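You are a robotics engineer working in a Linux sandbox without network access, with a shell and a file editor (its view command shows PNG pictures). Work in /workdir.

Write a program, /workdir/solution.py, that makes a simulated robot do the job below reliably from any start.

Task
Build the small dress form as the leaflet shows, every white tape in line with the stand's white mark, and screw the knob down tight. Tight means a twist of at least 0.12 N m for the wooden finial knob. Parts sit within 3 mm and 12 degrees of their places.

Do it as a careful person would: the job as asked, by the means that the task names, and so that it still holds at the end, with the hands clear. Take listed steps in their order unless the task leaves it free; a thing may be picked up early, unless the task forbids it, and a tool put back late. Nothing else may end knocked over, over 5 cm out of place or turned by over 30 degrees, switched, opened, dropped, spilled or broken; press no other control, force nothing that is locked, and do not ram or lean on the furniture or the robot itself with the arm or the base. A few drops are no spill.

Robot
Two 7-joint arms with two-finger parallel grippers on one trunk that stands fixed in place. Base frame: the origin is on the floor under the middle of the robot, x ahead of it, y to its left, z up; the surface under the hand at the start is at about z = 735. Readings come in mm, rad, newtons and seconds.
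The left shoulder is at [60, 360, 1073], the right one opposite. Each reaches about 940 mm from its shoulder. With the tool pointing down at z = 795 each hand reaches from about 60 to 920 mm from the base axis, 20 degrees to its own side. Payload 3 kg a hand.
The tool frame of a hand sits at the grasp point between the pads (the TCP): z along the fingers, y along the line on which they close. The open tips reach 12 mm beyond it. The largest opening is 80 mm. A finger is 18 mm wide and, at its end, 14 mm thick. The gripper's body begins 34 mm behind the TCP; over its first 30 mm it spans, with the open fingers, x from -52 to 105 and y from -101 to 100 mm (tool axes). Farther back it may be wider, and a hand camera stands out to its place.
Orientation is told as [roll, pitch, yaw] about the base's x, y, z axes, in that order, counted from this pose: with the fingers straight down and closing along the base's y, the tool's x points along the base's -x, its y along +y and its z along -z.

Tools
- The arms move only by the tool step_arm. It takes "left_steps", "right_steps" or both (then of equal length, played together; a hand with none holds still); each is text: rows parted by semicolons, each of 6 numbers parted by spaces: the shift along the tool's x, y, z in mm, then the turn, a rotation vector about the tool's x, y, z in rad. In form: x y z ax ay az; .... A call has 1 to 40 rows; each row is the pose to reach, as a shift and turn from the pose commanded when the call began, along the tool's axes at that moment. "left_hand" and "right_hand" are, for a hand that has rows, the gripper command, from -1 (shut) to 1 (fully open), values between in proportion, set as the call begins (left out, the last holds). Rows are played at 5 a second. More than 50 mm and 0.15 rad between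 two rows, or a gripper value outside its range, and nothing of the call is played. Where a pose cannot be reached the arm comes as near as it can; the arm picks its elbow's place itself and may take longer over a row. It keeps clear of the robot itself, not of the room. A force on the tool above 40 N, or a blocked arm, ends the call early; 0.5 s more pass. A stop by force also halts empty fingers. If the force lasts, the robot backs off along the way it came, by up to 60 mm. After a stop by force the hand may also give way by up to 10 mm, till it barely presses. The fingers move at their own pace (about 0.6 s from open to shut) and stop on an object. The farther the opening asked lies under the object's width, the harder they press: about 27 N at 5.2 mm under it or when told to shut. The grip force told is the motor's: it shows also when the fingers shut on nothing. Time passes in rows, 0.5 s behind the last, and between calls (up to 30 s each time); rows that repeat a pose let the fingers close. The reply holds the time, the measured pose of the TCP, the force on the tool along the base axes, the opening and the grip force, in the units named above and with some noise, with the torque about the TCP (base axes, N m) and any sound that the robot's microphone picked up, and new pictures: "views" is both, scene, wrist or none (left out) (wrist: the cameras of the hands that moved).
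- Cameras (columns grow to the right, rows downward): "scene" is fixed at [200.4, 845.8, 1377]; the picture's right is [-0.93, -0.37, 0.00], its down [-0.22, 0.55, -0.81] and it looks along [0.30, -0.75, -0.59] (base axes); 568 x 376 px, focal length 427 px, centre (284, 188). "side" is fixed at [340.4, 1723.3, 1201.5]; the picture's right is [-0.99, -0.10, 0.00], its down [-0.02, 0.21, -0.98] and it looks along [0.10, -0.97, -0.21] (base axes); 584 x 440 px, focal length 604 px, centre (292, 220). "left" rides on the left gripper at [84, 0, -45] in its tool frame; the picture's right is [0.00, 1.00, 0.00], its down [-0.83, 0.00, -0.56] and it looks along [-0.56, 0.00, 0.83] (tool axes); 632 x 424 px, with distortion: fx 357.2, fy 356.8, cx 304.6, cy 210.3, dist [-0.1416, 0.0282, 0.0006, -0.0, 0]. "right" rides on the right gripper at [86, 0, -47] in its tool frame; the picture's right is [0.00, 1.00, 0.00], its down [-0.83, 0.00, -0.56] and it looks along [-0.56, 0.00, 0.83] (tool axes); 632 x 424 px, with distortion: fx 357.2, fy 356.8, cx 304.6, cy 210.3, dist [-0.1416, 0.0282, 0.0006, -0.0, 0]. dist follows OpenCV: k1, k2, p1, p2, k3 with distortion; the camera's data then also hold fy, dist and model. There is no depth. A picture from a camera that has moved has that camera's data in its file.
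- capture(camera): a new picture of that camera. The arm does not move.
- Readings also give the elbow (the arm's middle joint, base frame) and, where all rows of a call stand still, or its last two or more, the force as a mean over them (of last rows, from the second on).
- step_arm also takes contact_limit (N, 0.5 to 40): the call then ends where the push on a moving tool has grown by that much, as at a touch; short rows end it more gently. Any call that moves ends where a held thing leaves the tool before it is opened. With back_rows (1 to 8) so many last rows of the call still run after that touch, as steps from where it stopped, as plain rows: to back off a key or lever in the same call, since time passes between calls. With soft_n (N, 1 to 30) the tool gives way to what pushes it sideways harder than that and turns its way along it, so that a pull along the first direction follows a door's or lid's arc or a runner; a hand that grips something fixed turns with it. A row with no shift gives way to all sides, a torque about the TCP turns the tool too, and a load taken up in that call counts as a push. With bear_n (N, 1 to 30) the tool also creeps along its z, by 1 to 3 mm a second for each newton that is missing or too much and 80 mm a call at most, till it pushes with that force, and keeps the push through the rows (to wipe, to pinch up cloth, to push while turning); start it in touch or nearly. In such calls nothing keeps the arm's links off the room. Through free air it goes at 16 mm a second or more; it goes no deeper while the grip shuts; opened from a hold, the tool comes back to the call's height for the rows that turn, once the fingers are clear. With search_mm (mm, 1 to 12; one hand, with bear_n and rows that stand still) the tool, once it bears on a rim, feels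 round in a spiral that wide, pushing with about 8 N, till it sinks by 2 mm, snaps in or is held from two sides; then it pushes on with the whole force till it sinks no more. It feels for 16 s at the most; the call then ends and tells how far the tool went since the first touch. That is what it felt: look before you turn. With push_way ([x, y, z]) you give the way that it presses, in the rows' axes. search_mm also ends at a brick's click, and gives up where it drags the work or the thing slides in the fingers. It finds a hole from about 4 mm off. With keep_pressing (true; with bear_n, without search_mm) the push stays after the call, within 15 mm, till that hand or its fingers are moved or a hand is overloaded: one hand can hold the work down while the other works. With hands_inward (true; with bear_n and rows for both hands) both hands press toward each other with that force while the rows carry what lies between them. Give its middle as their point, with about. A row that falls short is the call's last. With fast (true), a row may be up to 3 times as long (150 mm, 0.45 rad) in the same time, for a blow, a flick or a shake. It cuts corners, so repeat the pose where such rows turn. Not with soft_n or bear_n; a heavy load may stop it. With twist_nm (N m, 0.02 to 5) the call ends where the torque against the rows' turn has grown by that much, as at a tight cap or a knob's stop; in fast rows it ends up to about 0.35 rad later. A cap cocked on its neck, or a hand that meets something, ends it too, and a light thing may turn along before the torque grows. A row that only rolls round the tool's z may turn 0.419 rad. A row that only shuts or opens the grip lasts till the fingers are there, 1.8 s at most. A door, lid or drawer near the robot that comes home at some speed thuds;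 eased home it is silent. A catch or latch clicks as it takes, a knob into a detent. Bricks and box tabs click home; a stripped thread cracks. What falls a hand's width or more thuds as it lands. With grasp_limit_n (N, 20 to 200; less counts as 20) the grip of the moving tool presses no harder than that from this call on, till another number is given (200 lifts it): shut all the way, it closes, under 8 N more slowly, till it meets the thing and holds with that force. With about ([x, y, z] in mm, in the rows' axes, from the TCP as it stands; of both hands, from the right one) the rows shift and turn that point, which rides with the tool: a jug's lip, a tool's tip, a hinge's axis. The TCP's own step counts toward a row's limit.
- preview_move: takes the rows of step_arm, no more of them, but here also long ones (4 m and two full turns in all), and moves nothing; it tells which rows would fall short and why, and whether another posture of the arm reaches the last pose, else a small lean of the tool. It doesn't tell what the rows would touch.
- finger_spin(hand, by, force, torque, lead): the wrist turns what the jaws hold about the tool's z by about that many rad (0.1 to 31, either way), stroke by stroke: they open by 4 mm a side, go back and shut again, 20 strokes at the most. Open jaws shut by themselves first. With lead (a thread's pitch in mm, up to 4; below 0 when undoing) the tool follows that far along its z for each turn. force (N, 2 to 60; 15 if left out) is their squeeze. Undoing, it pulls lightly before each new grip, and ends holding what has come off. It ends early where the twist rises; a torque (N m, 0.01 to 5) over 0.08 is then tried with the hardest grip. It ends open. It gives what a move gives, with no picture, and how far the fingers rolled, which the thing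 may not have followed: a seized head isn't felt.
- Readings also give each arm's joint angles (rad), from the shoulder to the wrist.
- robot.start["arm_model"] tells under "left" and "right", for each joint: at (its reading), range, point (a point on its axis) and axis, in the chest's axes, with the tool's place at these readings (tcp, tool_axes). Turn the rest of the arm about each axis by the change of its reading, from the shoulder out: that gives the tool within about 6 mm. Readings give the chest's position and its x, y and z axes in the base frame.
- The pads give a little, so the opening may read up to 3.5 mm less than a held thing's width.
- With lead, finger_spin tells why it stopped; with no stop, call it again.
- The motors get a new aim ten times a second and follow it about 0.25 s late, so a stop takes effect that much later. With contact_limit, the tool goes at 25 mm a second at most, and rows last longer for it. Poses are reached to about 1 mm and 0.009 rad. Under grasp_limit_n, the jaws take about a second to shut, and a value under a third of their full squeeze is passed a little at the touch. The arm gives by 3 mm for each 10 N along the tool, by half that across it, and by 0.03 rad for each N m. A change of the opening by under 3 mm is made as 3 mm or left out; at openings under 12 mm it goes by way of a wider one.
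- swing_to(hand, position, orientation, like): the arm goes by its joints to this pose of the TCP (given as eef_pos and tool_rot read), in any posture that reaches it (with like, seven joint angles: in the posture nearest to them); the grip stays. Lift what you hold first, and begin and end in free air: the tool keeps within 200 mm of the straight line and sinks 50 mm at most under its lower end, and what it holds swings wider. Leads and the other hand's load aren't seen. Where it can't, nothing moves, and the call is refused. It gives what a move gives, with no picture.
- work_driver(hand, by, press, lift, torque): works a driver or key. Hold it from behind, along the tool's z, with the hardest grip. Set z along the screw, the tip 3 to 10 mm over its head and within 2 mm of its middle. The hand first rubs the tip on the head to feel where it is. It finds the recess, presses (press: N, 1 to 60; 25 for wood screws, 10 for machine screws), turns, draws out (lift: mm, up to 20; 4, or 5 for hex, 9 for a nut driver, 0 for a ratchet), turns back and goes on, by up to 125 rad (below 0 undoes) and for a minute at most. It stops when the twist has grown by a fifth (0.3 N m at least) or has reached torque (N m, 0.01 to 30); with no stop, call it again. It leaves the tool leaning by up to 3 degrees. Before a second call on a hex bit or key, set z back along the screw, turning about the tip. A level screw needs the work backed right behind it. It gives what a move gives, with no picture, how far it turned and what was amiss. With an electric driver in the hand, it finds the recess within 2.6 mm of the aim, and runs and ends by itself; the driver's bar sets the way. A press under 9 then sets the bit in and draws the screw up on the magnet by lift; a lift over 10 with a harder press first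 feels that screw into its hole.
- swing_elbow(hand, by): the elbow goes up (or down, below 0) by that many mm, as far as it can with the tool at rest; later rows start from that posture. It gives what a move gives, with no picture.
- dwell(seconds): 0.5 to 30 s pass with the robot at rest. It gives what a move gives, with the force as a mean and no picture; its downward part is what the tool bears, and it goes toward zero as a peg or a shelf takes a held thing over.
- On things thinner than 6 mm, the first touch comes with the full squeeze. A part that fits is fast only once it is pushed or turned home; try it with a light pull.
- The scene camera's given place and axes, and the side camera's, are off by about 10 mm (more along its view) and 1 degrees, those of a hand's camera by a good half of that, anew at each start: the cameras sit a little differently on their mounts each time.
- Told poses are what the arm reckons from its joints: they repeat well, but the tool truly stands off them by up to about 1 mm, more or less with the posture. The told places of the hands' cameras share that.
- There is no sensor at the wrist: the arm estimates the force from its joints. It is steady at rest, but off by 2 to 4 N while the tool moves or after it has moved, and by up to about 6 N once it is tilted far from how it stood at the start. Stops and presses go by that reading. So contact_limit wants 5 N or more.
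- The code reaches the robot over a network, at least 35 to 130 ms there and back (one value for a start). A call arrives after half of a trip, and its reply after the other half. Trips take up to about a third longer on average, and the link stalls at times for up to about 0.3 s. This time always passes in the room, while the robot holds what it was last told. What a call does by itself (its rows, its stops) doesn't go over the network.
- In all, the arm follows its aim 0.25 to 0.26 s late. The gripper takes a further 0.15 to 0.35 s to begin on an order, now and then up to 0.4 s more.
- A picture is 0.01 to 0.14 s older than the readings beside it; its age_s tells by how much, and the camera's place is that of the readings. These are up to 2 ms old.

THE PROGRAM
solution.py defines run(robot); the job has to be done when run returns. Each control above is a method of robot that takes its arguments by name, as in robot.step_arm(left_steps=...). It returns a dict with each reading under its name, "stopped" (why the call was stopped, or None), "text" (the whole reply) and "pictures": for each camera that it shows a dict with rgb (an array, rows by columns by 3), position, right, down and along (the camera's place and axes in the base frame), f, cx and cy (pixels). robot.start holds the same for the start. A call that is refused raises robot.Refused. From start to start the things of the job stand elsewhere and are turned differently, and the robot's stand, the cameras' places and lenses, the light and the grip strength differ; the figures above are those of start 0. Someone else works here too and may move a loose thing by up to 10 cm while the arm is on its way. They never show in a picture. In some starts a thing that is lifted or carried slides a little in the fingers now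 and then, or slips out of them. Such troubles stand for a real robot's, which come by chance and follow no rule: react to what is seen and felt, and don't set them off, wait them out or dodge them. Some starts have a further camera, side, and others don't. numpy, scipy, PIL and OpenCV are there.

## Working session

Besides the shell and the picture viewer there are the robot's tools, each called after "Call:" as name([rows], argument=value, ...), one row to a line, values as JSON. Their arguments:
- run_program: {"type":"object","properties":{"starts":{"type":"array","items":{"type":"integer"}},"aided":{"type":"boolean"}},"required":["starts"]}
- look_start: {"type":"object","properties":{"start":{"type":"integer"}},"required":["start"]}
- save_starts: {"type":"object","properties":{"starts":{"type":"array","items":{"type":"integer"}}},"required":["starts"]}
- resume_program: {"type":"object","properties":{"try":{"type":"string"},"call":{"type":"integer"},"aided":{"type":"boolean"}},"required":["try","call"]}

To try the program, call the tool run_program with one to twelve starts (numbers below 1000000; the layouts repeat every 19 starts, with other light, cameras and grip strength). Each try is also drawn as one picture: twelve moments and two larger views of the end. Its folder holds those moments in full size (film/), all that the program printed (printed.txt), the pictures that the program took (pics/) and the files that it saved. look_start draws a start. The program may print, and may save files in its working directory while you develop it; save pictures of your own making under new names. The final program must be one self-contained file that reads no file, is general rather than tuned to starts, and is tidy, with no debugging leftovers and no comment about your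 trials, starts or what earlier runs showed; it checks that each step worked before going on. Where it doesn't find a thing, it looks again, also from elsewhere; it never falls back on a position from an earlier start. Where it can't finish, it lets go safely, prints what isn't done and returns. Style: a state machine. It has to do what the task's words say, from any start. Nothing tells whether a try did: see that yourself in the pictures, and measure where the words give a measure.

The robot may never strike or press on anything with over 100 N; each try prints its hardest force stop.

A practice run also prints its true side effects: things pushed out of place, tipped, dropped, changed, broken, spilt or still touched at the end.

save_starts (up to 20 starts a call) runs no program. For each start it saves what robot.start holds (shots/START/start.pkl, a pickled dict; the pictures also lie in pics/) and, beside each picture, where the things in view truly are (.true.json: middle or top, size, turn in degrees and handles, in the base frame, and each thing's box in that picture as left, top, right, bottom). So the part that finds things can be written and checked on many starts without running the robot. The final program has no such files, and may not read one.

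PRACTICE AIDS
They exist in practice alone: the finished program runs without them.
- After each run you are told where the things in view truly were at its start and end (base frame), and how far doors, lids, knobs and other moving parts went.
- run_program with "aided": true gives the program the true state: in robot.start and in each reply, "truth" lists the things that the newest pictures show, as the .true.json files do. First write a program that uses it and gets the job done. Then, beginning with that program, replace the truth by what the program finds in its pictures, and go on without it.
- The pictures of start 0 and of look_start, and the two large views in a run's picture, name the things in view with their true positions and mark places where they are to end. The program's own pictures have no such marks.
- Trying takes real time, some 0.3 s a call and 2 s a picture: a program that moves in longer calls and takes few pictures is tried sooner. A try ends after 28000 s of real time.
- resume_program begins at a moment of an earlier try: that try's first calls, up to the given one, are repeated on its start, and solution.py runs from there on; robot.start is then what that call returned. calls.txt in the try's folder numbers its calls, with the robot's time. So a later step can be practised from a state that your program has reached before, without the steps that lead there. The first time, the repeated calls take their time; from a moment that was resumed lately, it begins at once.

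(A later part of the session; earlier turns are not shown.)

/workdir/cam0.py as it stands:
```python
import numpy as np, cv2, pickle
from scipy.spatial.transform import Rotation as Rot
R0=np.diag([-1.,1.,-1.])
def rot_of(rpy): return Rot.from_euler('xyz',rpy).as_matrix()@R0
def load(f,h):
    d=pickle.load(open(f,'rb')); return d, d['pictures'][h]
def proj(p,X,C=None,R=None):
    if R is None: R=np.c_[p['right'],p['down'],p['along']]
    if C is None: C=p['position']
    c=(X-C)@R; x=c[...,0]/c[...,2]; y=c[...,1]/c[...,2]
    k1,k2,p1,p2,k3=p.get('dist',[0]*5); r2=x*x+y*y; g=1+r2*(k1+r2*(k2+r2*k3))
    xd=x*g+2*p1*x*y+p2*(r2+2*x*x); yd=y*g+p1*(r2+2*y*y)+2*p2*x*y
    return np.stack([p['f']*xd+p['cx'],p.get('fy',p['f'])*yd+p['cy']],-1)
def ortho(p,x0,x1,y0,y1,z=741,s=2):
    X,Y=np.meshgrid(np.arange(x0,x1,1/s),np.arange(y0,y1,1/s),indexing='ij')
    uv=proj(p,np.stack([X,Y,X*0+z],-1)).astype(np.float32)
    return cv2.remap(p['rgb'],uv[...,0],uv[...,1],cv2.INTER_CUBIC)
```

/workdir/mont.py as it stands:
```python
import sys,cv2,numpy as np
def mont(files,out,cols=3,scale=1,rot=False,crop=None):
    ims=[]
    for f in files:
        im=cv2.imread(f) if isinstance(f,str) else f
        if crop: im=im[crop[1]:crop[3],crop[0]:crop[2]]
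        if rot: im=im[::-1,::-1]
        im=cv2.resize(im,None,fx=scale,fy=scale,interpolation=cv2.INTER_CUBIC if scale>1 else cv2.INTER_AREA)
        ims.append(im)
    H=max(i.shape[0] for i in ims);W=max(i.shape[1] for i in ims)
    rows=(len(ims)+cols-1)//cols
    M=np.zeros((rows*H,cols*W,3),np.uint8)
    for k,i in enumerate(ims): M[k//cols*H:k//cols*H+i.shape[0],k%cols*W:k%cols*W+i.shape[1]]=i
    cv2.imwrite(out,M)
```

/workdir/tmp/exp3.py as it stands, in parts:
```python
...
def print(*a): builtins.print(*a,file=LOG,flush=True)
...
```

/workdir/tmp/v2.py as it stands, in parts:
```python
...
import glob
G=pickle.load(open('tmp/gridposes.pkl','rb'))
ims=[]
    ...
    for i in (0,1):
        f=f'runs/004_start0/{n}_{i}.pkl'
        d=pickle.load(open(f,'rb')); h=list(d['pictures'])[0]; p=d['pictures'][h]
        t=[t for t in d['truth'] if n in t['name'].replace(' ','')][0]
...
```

View /workdir/tmp/m.png

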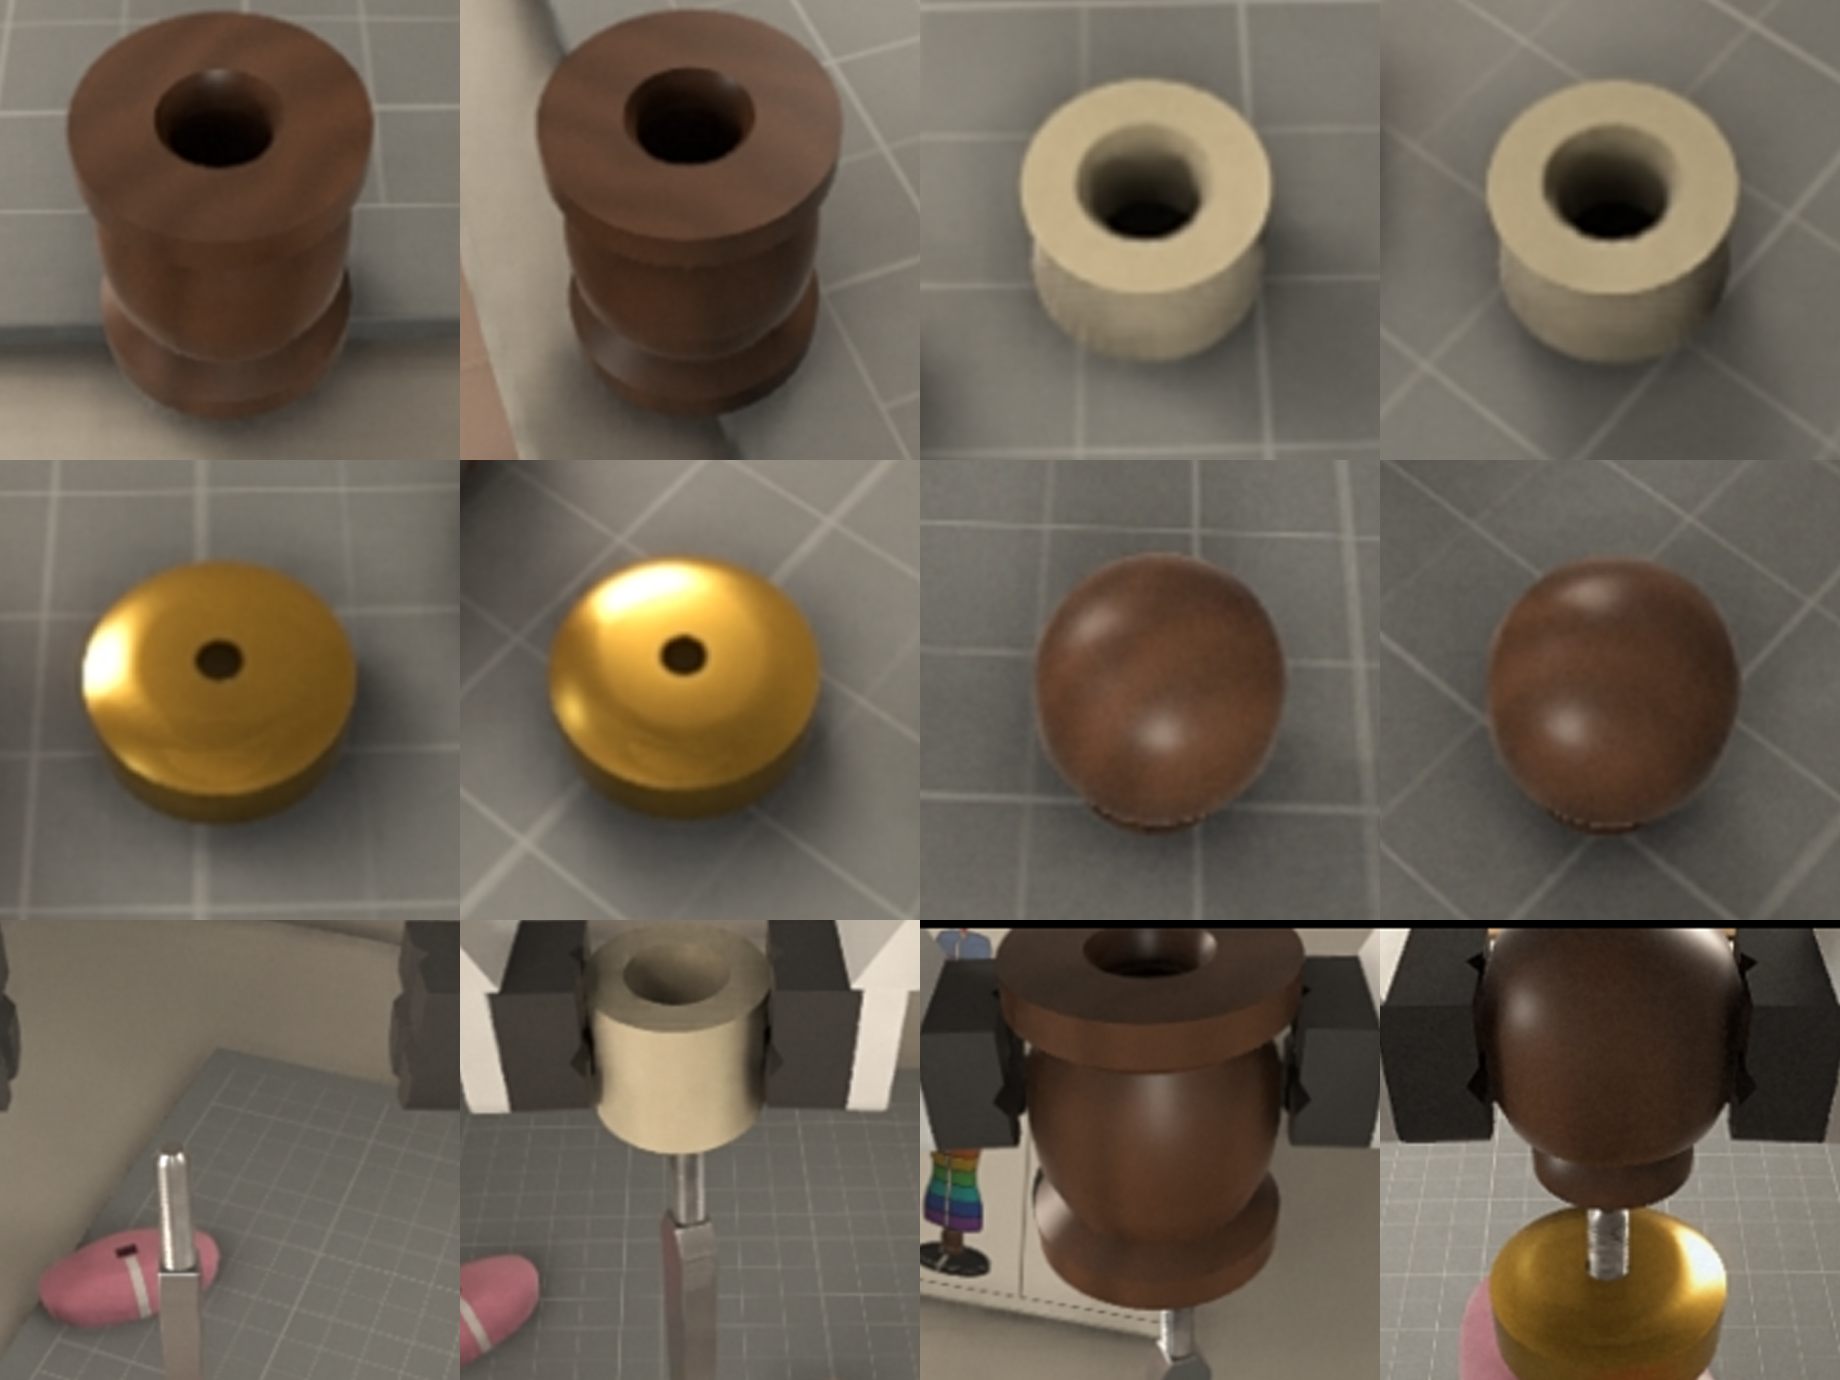

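```bash
mkdir -p /workdir/src; cd /workdir; cat > tmp/colstat.py <<'E'
import sys; sys.path.insert(0,'.')
from cam0 import *
import collections
names=['column','purple','blue','teal','green','yellow','orange','red','pink','felt neck','neck cap','knob']
S=collections.defaultdict(list)
for k in range(10):
    T=pickle.load(open(f'shots/{k}/start.pkl','rb'))
    for h in('left','right'):
        V=[load(f'runs/005_start{k}/{h}_s{i}.pkl',h) for i in range(4)]
        px=np.concatenate([cv2.resize(p['rgb'][:300],None,fx=1/8,fy=1/8,interpolation=cv2.INTER_AREA).reshape(-1,3) for d,p in V]).astype(float)
        px=px[(px.min(1)>30)&(px.max(1)<240)]
        ch=np.log(px[:,[0,2]]/px[:,[1]])
        warm=ch[:,0]-ch[:,1]; 
        lo,hi=np.percentile(warm,[5,25]); ref=np.median(ch[(warm>lo)&(warm<hi)],0)
        gain=np.exp(-np.array([ref[0],0,ref[1]]))
        bs=[]
        for d,p in V:
            im=p['rgb']*gain
            for t in d['truth']:
                c=np.array(t['centre'],float)
                if 'board' in t['name']:
                    P=c+np.random.uniform(-1,1,(400,3))*[150,400,0]; uv=proj(p,P); ok=(uv[:,0]>5)&(uv[:,0]<626)&(uv[:,1]>5)&(uv[:,1]<310)&(np.abs(P[:,1]-p['position'][1])<500)
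                    bs.append(im[uv[ok,1].astype(int),uv[ok,0].astype(int)])
                for n in names:
                    if n in t['name']:
                        c[2]=t['foot_top_z'][1]; uv=proj(p,c)
                        if not(40<uv[0]<590 and 30<uv[1]<300) or np.linalg.norm(c-p['position'])>650: continue
                        r=int(t['size'][1]*0.55)+3; u,v=uv.astype(int); w=im[max(v-r,0):v+r,max(u-r,0):u+r].reshape(-1,3)
                        hsv=cv2.cvtColor(w[None].astype(np.float32),cv2.COLOR_RGB2HSV)[0]
                        c2=w.max(1)-w.min(1); m=c2>np.percentile(c2,85 if t['size'][0]<40 else 65)
                        H=np.degrees(np.angle(np.exp(1j*np.radians(hsv[m,0])).mean()))
                        S[n].append((H,np.median(hsv[m,1]),np.median(hsv[m,2])/np.median(im[...,1])))
        b=np.concatenate(bs); print(k,h,gain.round(2),'board',np.median(b,0).round(), np.percentile(np.log(b[:,0]/b[:,2]),[20,50,80]).round(3))
for n in names: print(n,len(S[n]),np.percentile(S[n],[0,10,50,90,100],axis=0).T.round(2).tolist())
E
python tmp/colstat.py
```

```text
0 left [0.96 1.   1.08] board [113. 111. 111.] [-0.003  0.005  0.019]
0 right [0.97 1.   1.08] board [104. 101.  99.] [-0.005  0.007  0.025]
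1 left [1.01 1.   1.05] board [101. 101. 100.] [-0.009  0.005  0.018]
1 right [1.   1.   1.04] board [91. 91. 90.] [-0.013  0.004  0.024]
2 left [0.93 1.   1.08] board [107. 106. 105.] [-0.009  0.007  0.027]
2 right [0.92 1.   1.1 ] board [91. 90. 89.] [-0.003  0.005  0.018]
3 left [1.   1.   1.07] board [83. 81. 79.] [-0.003  0.009  0.028]
3 right [1.02 1.   1.06] board [83. 81. 80.] [0.002 0.014 0.037]
4 left [1.   1.   1.05] board [135. 131. 129.] [0.    0.009 0.023]
4 right [0.97 1.   1.06] board [136. 133. 133.] [-0.005  0.004  0.02 ]
5 left [1.03 1.   1.01] board [122. 121. 120.] [-0.002  0.007  0.018]
5 right [0.99 1.   1.02] board [107. 105. 103.] [-0.013  0.004  0.027]
6 left [0.93 1.   1.11] board [130. 126. 124.] [-0.001  0.021  0.047]
6 right [0.92 1.   1.08] board [113. 110. 110.] [-0.012  0.014  0.031]
7 left [0.96 1.   1.01] board [107. 106. 105.] [-0.006  0.011  0.051]
7 right [0.94 1.   1.03] board [110. 109. 107.] [-0.009  0.011  0.047]
8 left [0.94 1.   1.1 ] board [124. 122. 119.] [-0.004  0.009  0.03 ]
8 right [0.96 1.   1.08] board [101.  96.  95.] [-0.008  0.01   0.029]
9 left [0.99 1.   1.05] board [108. 106. 107.] [-0.002  0.013  0.032]
9 right [0.96 1.   1.06] board [110. 110. 109.] [-0.001  0.01   0.028]
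column 29 [[20.25, 20.86, 21.45, 22.02, 22.09], [0.38, 0.39, 0.45, 0.47, 0.49], [0.61, 0.7, 0.8, 0.94, 1.03]]
purple 33 [[-81.17, -80.87, -79.68, -77.06, -76.67], [0.43, 0.44, 0.47, 0.49, 0.5], [0.56, 0.6, 0.67, 0.75, 0.78]]
blue 42 [[-135.15, -134.82, -134.3, -133.37, -132.77], [0.53, 0.53, 0.59, 0.6, 0.61], [0.8, 0.93, 1.02, 1.16, 1.27]]
teal 29 [[-179.1, -178.73, -178.25, 179.22, 179.53], [0.49, 0.54, 0.59, 0.61, 0.63], [0.61, 0.66, 0.74, 0.8, 0.87]]
green 45 [[113.86, 115.14, 116.48, 117.24, 118.02], [0.38, 0.41, 0.44, 0.45, 0.46], [0.56, 0.61, 0.71, 0.87, 0.91]]
yellow 24 [[42.42, 43.45, 44.3, 45.15, 45.27], [0.72, 0.73, 0.75, 0.79, 0.8], [0.95, 1.18, 1.39, 1.54, 1.61]]
orange 38 [[22.4, 23.24, 24.2, 24.98, 25.46], [0.7, 0.75, 0.78, 0.8, 0.82], [1.19, 1.3, 1.55, 1.87, 2.09]]
red 22 [[1.65, 1.76, 2.11, 2.47, 2.6], [0.63, 0.65, 0.69, 0.71, 0.73], [1.09, 1.15, 1.32, 1.49, 1.53]]
pink 41 [[-13.89, -13.38, -12.64, -11.75, -11.07], [0.36, 0.36, 0.37, 0.38, 0.39], [0.94, 1.14, 1.28, 1.37, 1.48]]
felt neck 27 [[36.81, 36.94, 39.22, 40.39, 40.69], [0.18, 0.19, 0.2, 0.23, 0.23], [1.13, 1.2, 1.35, 1.57, 1.71]]
neck cap 34 [[37.84, 38.34, 39.12, 40.02, 40.96], [0.67, 0.7, 0.73, 0.74, 0.75], [0.74, 0.95, 1.24, 1.54, 1.62]]
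knob 29 [[20.55, 20.64, 21.15, 21.53, 38.32], [0.41, 0.42, 0.44, 0.48, 0.74], [0.66, 0.72, 0.81, 1.02, 1.15]]/workdir/tmp/colstat.py:33: RuntimeWarning: divide by zero encountered in divide
  b=np.concatenate(bs); print(k,h,gain.round(2),'board',np.median(b,0).round(), np.percentile(np.log(b[:,0]/b[:,2]),[20,50,80]).round(3))
/workdir/tmp/colstat.py:33: RuntimeWarning: divide by zero encountered in log
  b=np.concatenate(bs); print(k,h,gain.round(2),'board',np.median(b,0).round(), np.percentile(np.log(b[:,0]/b[:,2]),[20,50,80]).round(3))
```

```bash
cd /workdir; cat > src/00_head.py <<'E'
"""Builds the small dress form: threads the parts on the stand's rod and screws the knob down.

Lengths are in mm, angles in rad, poses are 4 x 4 matrices in the robot's base frame.
"""
import itertools
from collections import Counter, namedtuple
from enum import Enum, auto

import cv2
import numpy as np
from scipy.spatial.transform import Rotation

TABLE_Z = 735.0
BOARD_Z = 741.0
UP = np.array([0.0, 0.0, 1.0])
TOOL_DOWN = np.diag([-1.0, 1.0, -1.0])
DEGREE = np.pi / 180


# ---------------------------------------------------------------- geometry

def turn(vector):
    return cv2.Rodrigues(np.array(vector, float))[0]


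def frame(position=(0, 0, 0), axes=np.eye(3)):
    pose = np.eye(4)
    pose[:3, :3], pose[:3, 3] = axes, position
    return pose


def inverse(pose):
    return frame(-pose[:3, 3] @ pose[:3, :3], pose[:3, :3].T)


def apply(pose, points):
    return np.asarray(points, float) @ pose[:3, :3].T + pose[:3, 3]


def turn_vector(axes):
    return Rotation.from_matrix(axes).as_rotvec()


def offset(pose, origin):
    """Shift and turn that lead from origin to pose, along the base's axes."""
    return np.r_[pose[:3, 3] - origin[:3, 3], turn_vector(pose[:3, :3] @ origin[:3, :3].T)]


def nudged(pose, step):
    """The pose after a shift and a turn about its own origin, along the base's axes."""
    return frame(pose[:3, 3] + step[:3], turn(step[3:6]) @ pose[:3, :3])


def shifted(pose, shift):
    return frame(pose[:3, 3] + shift, pose[:3, :3])


def at_height(pose, z):
    return shifted(pose, (z - pose[2, 3]) * UP)


def upright(position, yaw):
    return frame(position, turn(yaw * UP))


def tool_pose(position, yaw=0.0, pitch=0.0, roll=0.0):
    return frame(position, Rotation.from_euler("xyz", [roll, pitch, yaw]).as_matrix() @ TOOL_DOWN)


def yaw_of(pose):
    return np.arctan2(pose[1, 0] - pose[0, 1], pose[0, 0] + pose[1, 1])


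def tilt_of(pose):
    return np.arccos(np.clip(pose[2, 2], -1, 1))


def wrap(angle):
    return (angle + np.pi) % (2 * np.pi) - np.pi


def norm(vectors):
    return np.linalg.norm(vectors, axis=-1)


def apart(pose, other):
    """Distance of two poses as seen from above."""
    return norm(pose[:2, 3] - other[:2, 3])


E
cat > src/10_shapes.py <<'E'
# ---------------------------------------------------------------- the kit

OUTLINE, CREASE, DARK, LIGHT = range(4)
AROUND = np.linspace(0, 2 * np.pi, 48, endpoint=False)


def ring(height, half_length, front=None, back=None, power=2.0):
    """A level superellipse round the z axis; the front is toward -y."""
    front, back = (half_length, half_length) if front is None else (front, back)
    c, s = np.cos(AROUND), np.sin(AROUND)
    x = half_length * np.sign(c) * np.abs(c) ** (2 / power)
    y = np.where(s < 0, -front, back) * np.abs(s) ** (2 / power)
    return np.c_[x, y, np.full(len(x), height)]


def oblong(height, half_x, y0, y1, count=5):
    """Points along the sides of a level rectangle, anticlockwise, and the ways along them."""
    corners = np.array([[-half_x, y0, height], [half_x, y0, height], [half_x, y1, height], [-half_x, y1, height]])
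    ways = np.roll(corners, -1, 0) - corners
    points = corners[:, None] + np.linspace(0.25, 0.75, count)[:, None] * ways[:, None]
    return points.reshape(-1, 3), np.repeat(ways / norm(ways)[:, None], count, 0)


def loop(points):
    """A closed line's points and the ways along it."""
    ways = np.roll(points, -1, 0) - np.roll(points, 1, 0)
    return points, ways / norm(ways)[:, None]


class Shape:
    """A body lofted through rings. Its origin is at the foot of its axis, which is that of its hole."""

    def __init__(self, name, colour, rings, bore=None, taped=False, soft=False, flat_top=True):
        self.name, self.colour, self.taped, self.soft, self.flat_top = name, colour, taped, soft, flat_top
        self.skin = np.array([ring(*row) for row in rings])
        self.points = self.skin.reshape(-1, 3)
        low, high = self.points.min(0), self.points.max(0)
        self.size, self.middle, self.height = high - low, (high + low) / 2, high[2]
        if taped:
            self.bore = oblong(self.height, 5.3, -3.3, 3.3)
            self.tape = np.array([0.0, self.skin[-1, :, 1].min() + 4.2, self.height])
        else:
            self.bore = loop(ring(self.height, bore)[::2]) if bore else None

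    def edges(self, eye, project):
        """Points of the edges that a camera at eye sees: point, way along the edge, kind."""
        pixels = project(self.points).astype(np.float32)
        hull = cv2.convexHull(pixels, clockwise=True, returnPoints=False).ravel()
        ahead = np.roll(hull, -1)
        lengths = norm(pixels[ahead] - pixels[hull])
        ends = np.cumsum(lengths)
        along = (np.arange(72) + 0.5) / 72 * ends[-1]
        side = np.searchsorted(ends, along)
        a, b = hull[side], ahead[side]
        ways = self.points[b] - self.points[a]
        points = self.points[b] - ways * ((ends[side] - along) / lengths[side])[:, None]
        solid = np.abs(a // len(AROUND) - b // len(AROUND)) <= 1
        found = [(points[solid], ways[solid], OUTLINE)]
        if eye[2] > self.height + 8:
            if self.flat_top:
                rim, ways = loop(self.skin[-1])
                facing = np.einsum("ij,ij->i", np.cross(ways, UP), eye - rim) > 0.35 * (eye[2] - self.height)
                found.append((rim[facing], ways[facing], CREASE))
            if self.bore:
                found.append((*self.bore, DARK))
        return found


E
cat > src/20_vision.py <<'E'
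# ---------------------------------------------------------------- pictures

class View:
    """One picture of a hand camera, with what is needed to measure in it."""

    def __init__(self, picture, camera):
        self.camera, self.rgb = camera, picture["rgb"]
        self.told = frame(picture["position"], np.c_[picture["right"], picture["down"], picture["along"]])
        self.focal = np.array([picture["f"], picture.get("fy", picture["f"])])
        self.centre = np.array([picture["cx"], picture["cy"]])
        self.dist = np.array(picture.get("dist", [0.0] * 5), float)
        self.hidden = np.zeros(self.rgb.shape[:2], np.uint8)
        self.layers = None

    @property
    def pose(self):
        return self.told @ self.camera.correction

    def local(self, points):
        pose = self.pose
        return (points - pose[:3, 3]) @ pose[:3, :3]

    def pixels(self, local):
        xy = local[..., :2] / np.maximum(local[..., 2:], 1.0)
        r2 = np.minimum((xy ** 2).sum(-1, keepdims=True), 2.5)
        k1, k2, p1, p2, k3 = self.dist
        skew = np.array([p2, p1])
        bent = xy * (1 + r2 * (k1 + r2 * (k2 + r2 * k3)) + 2 * (xy @ skew)[..., None]) + r2 * skew
        return bent * self.focal + self.centre

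    def project(self, points):
        return self.pixels(self.local(np.asarray(points, float)))

    def rays(self, pixels):
        matrix = np.array([[self.focal[0], 0, self.centre[0]], [0, self.focal[1], self.centre[1]], [0, 0, 1]])
        xy = cv2.undistortPoints(np.array(pixels, float).reshape(-1, 1, 2), matrix, self.dist)[:, 0]
        return np.c_[xy, np.ones(len(xy))] @ self.pose[:3, :3].T

    def on_level(self, pixels, z):
        """Where the pixels' rays meet the level z; rays that point upward end far away."""
        rays, eye = self.rays(pixels), self.pose[:3, 3]
        return eye + rays * ((z - eye[2]) / np.minimum(rays[:, 2], -0.02))[:, None]

    def scale(self, point):
        """Pixels per mm at a point."""
        return self.focal[0] / max(self.local(np.asarray(point, float))[2], 30.0)

    def hide(self, points, margin=3):
        """Marks the pixels behind a convex body as not to be measured."""
        hull = cv2.convexHull(np.clip(self.project(points), -2000, 2000).astype(np.int32))
        cv2.fillConvexPoly(self.hidden, hull, 1)
        cv2.polylines(self.hidden, [hull], True, 1, 2 * margin)

    def shows(self, pixels, border=3):
        rows, columns = self.hidden.shape
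        inside = np.all((pixels >= border) & (pixels < np.array([columns, rows]) - border), -1)
        u, v = np.clip(pixels, 0, [columns - 1, rows - 1]).astype(int).T
        return inside & (self.hidden[v, u] == 0)

    def sample(self, pixels):
        """Lab colour and balanced RGB at an array of pixels."""
        if self.layers is None:
            rgb = cv2.GaussianBlur(self.rgb.astype(np.float32), (0, 0), 0.6) * self.camera.balance
            self.layers = cv2.cvtColor(np.clip(rgb / 255, 0, 1), cv2.COLOR_RGB2Lab), rgb
        if pixels is None:
            return self.layers
        where = np.atleast_3d(pixels).astype(np.float32) if pixels.ndim == 3 else pixels[None].astype(np.float32)
        found = [cv2.remap(layer, where, None, cv2.INTER_LINEAR, borderMode=cv2.BORDER_REPLICATE)
                 for layer in self.layers]
        return found if pixels.ndim == 3 else [layer[0] for layer in found]


class Camera:
    """What is learnt about a hand camera: its colour balance and how it really sits on its mount."""

    def __init__(self):
        self.correction = np.eye(4)
        self.balance = np.ones(3, np.float32)

    def balance_on(self, views):
        """The board is the coolest grey of any size in the pictures."""
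        small = [cv2.resize(view.rgb[:300], None, fx=1 / 8, fy=1 / 8, interpolation=cv2.INTER_AREA) for view in views]
        rgb = np.concatenate([image.reshape(-1, 3) for image in small]).astype(float)
        rgb = rgb[(rgb.min(1) > 30) & (rgb.max(1) < 240)]
        tint = np.log(rgb / rgb[:, 1:2])
        warmth = tint[:, 0] - tint[:, 2]
        low, high = np.percentile(warmth, [5, 25])
        self.balance = np.exp(-np.median(tint[(warmth >= low) & (warmth <= high)], 0)).astype(np.float32)
        for view in views:
            view.layers = None


def ramp(value, low, high):
    return np.clip((value - low) / (high - low), 0, 1)


def hue_and_saturation(rgb):
    hsv = cv2.cvtColor(np.atleast_3d(rgb) if rgb.ndim == 3 else rgb[None], cv2.COLOR_RGB2HSV).reshape(rgb.shape)
    return hsv[..., 0], hsv[..., 1] * hsv[..., 2] / (hsv[..., 2] + 8)


def likeness(rgb, colour):
    """How much colours look like a part's, from 0 to 1. A colour of None is black."""
    hue, saturation = hue_and_saturation(rgb)
    if colour is None:
        return ramp(saturation, 0.45, 0.3)
    wanted, width, palest, richest = colour
    return (ramp(np.abs((hue - wanted + 180) % 360 - 180), 1.6 * width, width)
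            * ramp(saturation, 0.6 * palest, 1.2 * palest) * ramp(saturation, richest + 0.08, richest))


# ---------------------------------------------------------------- fitting shapes to pictures

Match = namedtuple("Match", "thing view points normals pixels weights kinds")
FREE = np.array([30, 30, 10, 0.35, 0.35, 1.0])
FLAT = np.array([30, 30, 0.2, 0.002, 0.002, 1.0])
MOUNT = np.array([10, 10, 12, 0.015, 0.015, 0.015])
STEPS = np.arange(-20, 21)
SLOPE = np.array([(STEPS - at) * np.exp(-0.5 * ((STEPS - at) / 1.8) ** 2) for at in STEPS[5:-5]]) / 3.24
INSIDE = np.array([(STEPS < at - 1) & (STEPS >= at - 5) for at in STEPS[5:-5]]) / 4.0
OUTSIDE = INSIDE[::-1, ::-1]


class Thing:
    """A shape at a pose. A soft thing in the fingers is squashed along an axis of its own."""

    def __init__(self, shape, pose, spread=FREE):
        self.shape, self.pose = shape, pose
        self.expected, self.spread = pose, spread
        self.squash, self.squash_axis = 0.0, None
        self.support = 0.0

    def stretch(self, points):
        """How far each point moves when the thing is squashed flat."""
        if self.squash_axis is None:
            return np.zeros_like(points)
        return -np.outer((points - self.shape.middle) @ self.squash_axis, self.squash_axis)

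    def place(self, points):
        return apply(self.pose, points + self.squash * self.stretch(points))

    @property
    def middle(self):
        return apply(self.pose, self.shape.middle)

    @property
    def hull(self):
        return self.place(self.shape.points)

    def match(self, view, reach):
        """Looks for the shape's edges in the view, up to reach pixels across where they should be."""
        eye = apply(inverse(self.pose), view.pose[:3, 3])
        groups = self.shape.edges(eye, lambda points: view.project(self.place(points)))
        points, ways = (np.concatenate([group[i] for group in groups]) for i in (0, 1))
        kinds = np.concatenate([np.full(len(group[0]), group[2]) for group in groups])
        pixels = view.project(self.place(points))
        along = view.project(self.place(points + 0.02 * ways / norm(ways)[:, None])) - pixels
        normals = along[:, ::-1] * [-1, 1] / (norm(along)[:, None] + 1e-9)
        keep = view.shows(pixels)
        if keep.sum() < 8:
            return None
        points, kinds, pixels, normals = points[keep], kinds[keep], pixels[keep], normals[keep]
        step = max(0.5, reach / 14)
        lab, rgb = view.sample(pixels[:, None] + step * STEPS[:, None] * normals[:, None])
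        rise = SLOPE @ lab
        strength = norm(rise * [0.7, 1, 1])
        like = likeness(rgb, self.shape.colour)
        inside, outside = like @ INSIDE.T, like @ OUTSIDE.T
        kind = kinds[:, None]
        strength = np.select([kind == OUTLINE, kind == CREASE, kind == DARK],
                             [strength * (0.2 + inside) * (1.3 - outside) / 1.56, strength * inside,
                              np.maximum(rise[..., 0], 0) * (0.2 + outside)], np.maximum(-rise[..., 0], 0))
        peaks = (strength[:, 1:-1] >= strength[:, :-2]) & (strength[:, 1:-1] > strength[:, 2:])
        nearness = np.exp(-0.5 * (step * STEPS[6:-6] / reach) ** 2)
        score = np.sqrt(strength[:, 1:-1]) * peaks * nearness
        best, rows = score.argmax(1) + 1, np.arange(len(score))
        pure = np.where(kind >= DARK, np.abs(rise[..., 0]), norm(rise * [0.7, 1, 1]))
        before, peak, after = (pure[rows, best + i] for i in (-1, 0, 1))
        fine = np.clip(0.5 * (after - before) / np.maximum(2 * peak - before - after, 1e-3), -1, 1)
        found = pixels + (step * (STEPS[5:-5][best] + fine))[:, None] * normals
        weights = ramp(strength[rows, best], 0.6, 5.0) * (score.max(1) > 0) * view.shows(found)
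        if reach > 4:
            weights *= kinds != CREASE
        return Match(self, view, points, normals, found, weights, kinds)


def misses(match):
    """How far, in pixels, each of the model's edge points is from the edge found for it."""
    return np.einsum("ij,ij->i", match.view.project(match.thing.place(match.points)) - match.pixels, match.normals)


def adjust(matches, things, cameras, tolerance):
    """One robust Gauss-Newton step on the things' poses and squash and on the cameras' mounts."""
    first = {id(item): 7 * i for i, item in enumerate([*things, *cameras])}
    hessian, slope = np.zeros((7 * len(first),) * 2), np.zeros(7 * len(first))
    for item in [*things, *cameras]:
        if isinstance(item, Camera):
            drift, spread = offset(item.correction, np.eye(4)), MOUNT
        else:
            drift, spread = offset(item.pose, item.expected), item.spread
        own = first[id(item)] + np.arange(7)
        hessian[own, own] += np.r_[spread, 0.2] ** -2.0
        slope[own[:6]] += drift / spread ** 2
    for match in matches:
        thing, view, miss = match.thing, match.view, misses(match)
        world = thing.place(match.points)
        local = view.local(world)
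        here = view.pixels(local)
        pull = np.stack([((view.pixels(local + 0.01 * axis) - here) * match.normals).sum(1) / 0.01
                         for axis in np.eye(3)], 1)
        push = pull @ view.pose[:3, :3].T
        blocks = [push, np.cross(world - thing.pose[:3, 3], push),
                  (push * (thing.stretch(match.points) @ thing.pose[:3, :3].T)).sum(1)]
        own = first[id(thing)] + np.arange(7)
        if id(view.camera) in first:
            axes = view.camera.correction[:3, :3].T
            blocks += [-pull @ axes, -np.cross(local, pull) @ axes]
            own = np.r_[own, first[id(view.camera)] + np.arange(6)]
        jacobian = np.column_stack(blocks)
        weights = match.weights / (1 + (miss / tolerance) ** 2) ** 2 / (2 * tolerance) ** 2
        hessian[np.ix_(own, own)] += jacobian.T @ (jacobian * weights[:, None])
        slope[own] += jacobian.T @ (weights * miss)
    step = -np.linalg.solve(hessian, slope)
    for item in [*things, *cameras]:
        own = step[first[id(item)]:][:7]
        if isinstance(item, Camera):
            item.correction = nudged(item.correction, own)
        else:
            item.pose, item.squash = nudged(item.pose, own), np.clip(item.squash + own[6], 0, 0.45)


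def fit(sightings, reach, cameras=()):
    """Fits things to the views that show them, from up to reach mm off; sightings are (thing, view) pairs.

    Each thing's support becomes the share of its edge points that lie on an edge in the pictures.
    """
    things = list({id(thing): thing for thing, _ in sightings}.values())
    spans = [max(reach * view.scale(thing.middle), 2.0) for thing, view in sightings]
    levels = int(np.ceil(np.log(max(spans) / 2) / np.log(1.6)))
    for level in [0, *range(levels + 1), levels]:
        now = [max(span / 1.6 ** level, 2.0) for span in spans]
        matches = [match for (thing, view), span in zip(sightings, now) if (match := thing.match(view, span))]
        for _ in range(3):
            adjust(matches, things, cameras, 0.45 * np.median(now))
    for thing in things:
        scores = [np.sqrt(m.weights[m.kinds != CREASE]) * ramp(np.abs(misses(m))[m.kinds != CREASE], 1.8, 0.9)
                  for m in matches if m.thing is thing]
        thing.support = np.concatenate(scores).mean() if scores and sum(map(len, scores)) >= 20 else 0.0
    return matches


E
cat > dev.py <<'E'
import pickle,glob,sys
def src(*names):
    g={}
    code=''.join(open(f).read() for f in sorted(glob.glob('/workdir/src/*.py')) if not names or f.split('/')[-1][:2] in names)
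    exec(compile(code,'src','exec'),g); return g
import cv2,numpy as np
from mont import mont
def overlay(view,matches,centre,r,size=460,flip=True):
    s=size/2/r; M=np.array([[s,0,size/2-centre[0]*s],[0,s,size/2-centre[1]*s]])
    im=cv2.warpAffine(view.rgb,M,(size,size),flags=cv2.INTER_CUBIC)[...,::-1].copy()
    for m in matches:
        if m is None or m.view is not view: continue
        P=view.project(m.thing.place(m.points))
        for p,q,w in zip(P,m.pixels,m.weights):
            a=tuple(np.round((M@np.r_[p,1])*16).astype(int)); b=tuple(np.round((M@np.r_[q,1])*16).astype(int))
            cv2.circle(im,a,24,(0,255,0) if w>0.5 else (0,255,255) if w>0.1 else (0,0,255),-1,cv2.LINE_AA,4)
            if w>0.1: cv2.line(im,a,b,(255,0,255),1,cv2.LINE_AA,4)
    return im[::-1,::-1].copy() if flip else im
E
cat > tmp/fitshape.py <<'E'
import sys; sys.path.insert(0,'.')
from dev import *
globals().update(src('00','10','20'))
from scipy.optimize import least_squares
G=pickle.load(open('tmp/gridposes.pkl','rb'))
cams={h:Camera() for h in('left','right')}
for h in cams: cams[h].balance_on([View(pickle.load(open(f'runs/005_start0/{h}_s{i}.pkl','rb'))['pictures'][h],cams[h]) for i in range(4)])
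COL=dict(purple=(280,25,.1,1),blue=(226,22,.1,1),teal=(181,25,.1,1),green=(116,30,.1,1),yellow=(44,10,.35,1),orange=(24,9,.35,1),red=(2,10,.25,1),pink=(348,16,.15,.62))
INIT=dict(purple=[(0,41,24,27,2.4),(10,42.5,25,29,2.4),(20,42.5,25.5,28.5,2.4)],blue=[(0,42.5,25.5,28.5,2.4),(10,41,24.5,27.5,2.4),(20,38,23,25.5,2.4)],
teal=[(0,38,23,25.5,2.4),(10,35,21.5,23,2.4),(20,31.5,20.5,20.5,2.4)],green=[(0,31.5,20.5,20.5,2.4),(10,30.5,20.5,19.5,2.4),(20,30.3,21,19.5,2.4)],
yellow=[(0,30.3,21,19.5,2.4),(10,33,24,20,2.4),(20,35.5,27.5,20.7,2.4)],orange=[(0,35.5,27.5,20.7,2.4),(10,37,31,21.5,2.4),(20,39,31.3,21.7,2.4)],
red=[(0,39,31.3,21.7,2.4),(10,41,28,21.5,2.4),(20,43.5,24.5,21.3,2.4)],pink=[(0,43.5,24.5,21.3,2.4),(6,45,22.5,20.5,2.3),(11,43,20.5,19,2.2),(16,33,17.5,16.5,2.1),(22,14,13.5,13,2)])
ims=[]
for n in sys.argv[1:]:
    views=[]
    for i in range(4):
        f=f'runs/004_start0/{n}_{i}.pkl'; d=pickle.load(open(f,'rb')); h=list(d['pictures'])[0]; v=View(d['pictures'][h],cams[h]); v.told=frame(*G[f][:2]); views.append(v)
    t=[t for t in d['truth'] if n in t['name'].replace(' ','')][0]
    r0=np.array(INIT[n],float); r=r0.copy()
    mk=lambda r: Shape(n,COL[n],r,taped=True,flat_top=n!='pink')
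    th=Thing(mk(r),upright([*t['centre'][:2],741],np.radians(t['yaw'])),FLAT); th.pose=shifted(th.pose,-th.pose[:3,:3]@(th.shape.middle*[1,1,0]))
    for it in range(5):
        ms=fit([(th,v) for v in views],3 if it==0 else 1.2)
        base=th.shape.skin.copy(); P=base.reshape(-1,3)
        # barycentric: tie each matched point to its nearest skin points
        ties=[]
        for m in ms:
            D=norm(m.points[:,None]-P[None]); idx=np.argsort(D,1)[:,:1][:,0]; 
            zs=r[:,0]; W=np.array([np.interp(m.points[:,2],zs,np.eye(len(zs))[k]) for k in range(len(zs))]).T
            ties.append((idx%48,W,(m.kinds!=DARK)))
        def res(x):
            rr=r.copy(); rr[:,1:]=x[:-3].reshape(len(r),4); dS=mk(rr).skin-base; T=nudged(th.pose,np.array([x[-3],x[-2],0,0,0,x[-1]])); out=[]
            for m,(k,W,on) in zip(ms,ties):
                X=m.points+np.einsum('nr,rnd->nd',W,dS[:,k])*on[:,None]
                out.append(np.sqrt(m.weights)*((m.view.project(apply(T,X))-m.pixels)*m.normals).sum(1))
            return np.r_[np.concatenate(out),((rr-r0)[:,1:]/[2,2,2,.08]).ravel()*.5]
        x=least_squares(res,np.r_[r[:,1:].ravel(),0,0,0],loss='cauchy',f_scale=.6).x
        r[:,1:]=x[:-3].reshape(len(r),4); th.shape=mk(r)
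    ms=fit([(th,v) for v in views],1)
    print(n,r.round(2).tolist(),'size',th.shape.size.round(1),t['size'],'mid',(th.middle-t['centre']).round(1),'yaw',round(np.degrees(yaw_of(th.pose))-t['yaw'],1),'sup',round(th.support,2),'rms',np.median(np.abs(np.concatenate([misses(m) for m in ms]))).round(2))
    for v in (views[0],views[1],views[3]): ims.append(overlay(v,ms,v.project(th.middle),v.scale(th.middle)*55,400))
mont(ims,'tmp/m.png',cols=5)
E
python tmp/fitshape.py purple blue teal green yellow orange red pink
```

```text
purple [[0.0, 41.87, 24.01, 27.76, 2.37], [10.0, 42.96, 25.8, 29.39, 2.34], [20.0, 42.4, 25.31, 28.56, 2.43]] size [85.9 55.2 20. ] [86.0, 55.0, 20.0] mid [-1.8 -1.1 -0.1] yaw -0.0 sup 0.92 rms 0.27
blue [[0.0, 42.66, 26.17, 28.57, 2.39], [10.0, 41.63, 25.51, 28.19, 2.38], [20.0, 38.37, 23.14, 25.74, 2.43]] size [85.3 54.7 20. ] [86.0, 55.0, 20.0] mid [ 0.9  0.4 -0.1] yaw 0.6 sup 0.96 rms 0.26
teal [[0.0, 38.47, 23.37, 25.36, 2.41], [10.0, 35.77, 21.36, 23.03, 2.33], [20.0, 31.5, 21.39, 20.52, 2.41]] size [76.9 48.7 20. ] [78.0, 50.0, 20.0] mid [-0.7 -0.8 -0. ] yaw 0.1 sup 0.93 rms 0.23
green [[0.0, 31.31, 21.31, 20.51, 2.37], [10.0, 30.5, 20.5, 19.5, 2.4], [20.0, 30.54, 21.07, 19.86, 2.38]] size [62.6 41.8 20. ] [64.0, 43.0, 20.0] mid [ 0.8  1.1 -0.1] yaw -0.1 sup 0.99 rms 0.23
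yellow [[0.0, 30.78, 20.92, 19.26, 2.39], [10.0, 33.6, 25.45, 20.56, 2.32], [20.0, 35.71, 27.44, 21.03, 2.4]] size [71.4 48.5 20. ] [72.0, 49.0, 20.0] mid [-1.8 -0.5 -0.2] yaw 0.3 sup 0.98 rms 0.25
orange [[0.0, 35.57, 27.48, 20.27, 2.44], [10.0, 37.23, 30.9, 21.32, 2.38], [20.0, 39.0, 31.56, 21.7, 2.41]] size [78.  53.3 20. ] [79.0, 54.0, 20.0] mid [ 0.3  0.2 -0.3] yaw 0.6 sup 0.98 rms 0.31
red [[0.0, 39.07, 31.14, 21.72, 2.37], [10.0, 41.16, 28.0, 21.56, 2.4], [20.0, 43.46, 24.67, 21.28, 2.42]] size [86.9 52.9 20. ] [88.0, 54.0, 20.0] mid [ 0.2 -0.2 -0.1] yaw -0.1 sup 0.97 rms 0.24
pink [[0.0, 44.01, 24.44, 22.06, 2.35], [6.0, 45.72, 23.57, 21.68, 2.39], [11.0, 45.66, 21.67, 21.04, 2.34], [16.0, 36.72, 17.5, 18.97, 2.13], [22.0, 18.62, 13.5, 14.0, 2.02]] size [91.4 46.5 22. ] [91.0, 47.0, 22.0] mid [-1.  -1.3 -0. ] yaw 0.1 sup 0.99 rms 0.15
```

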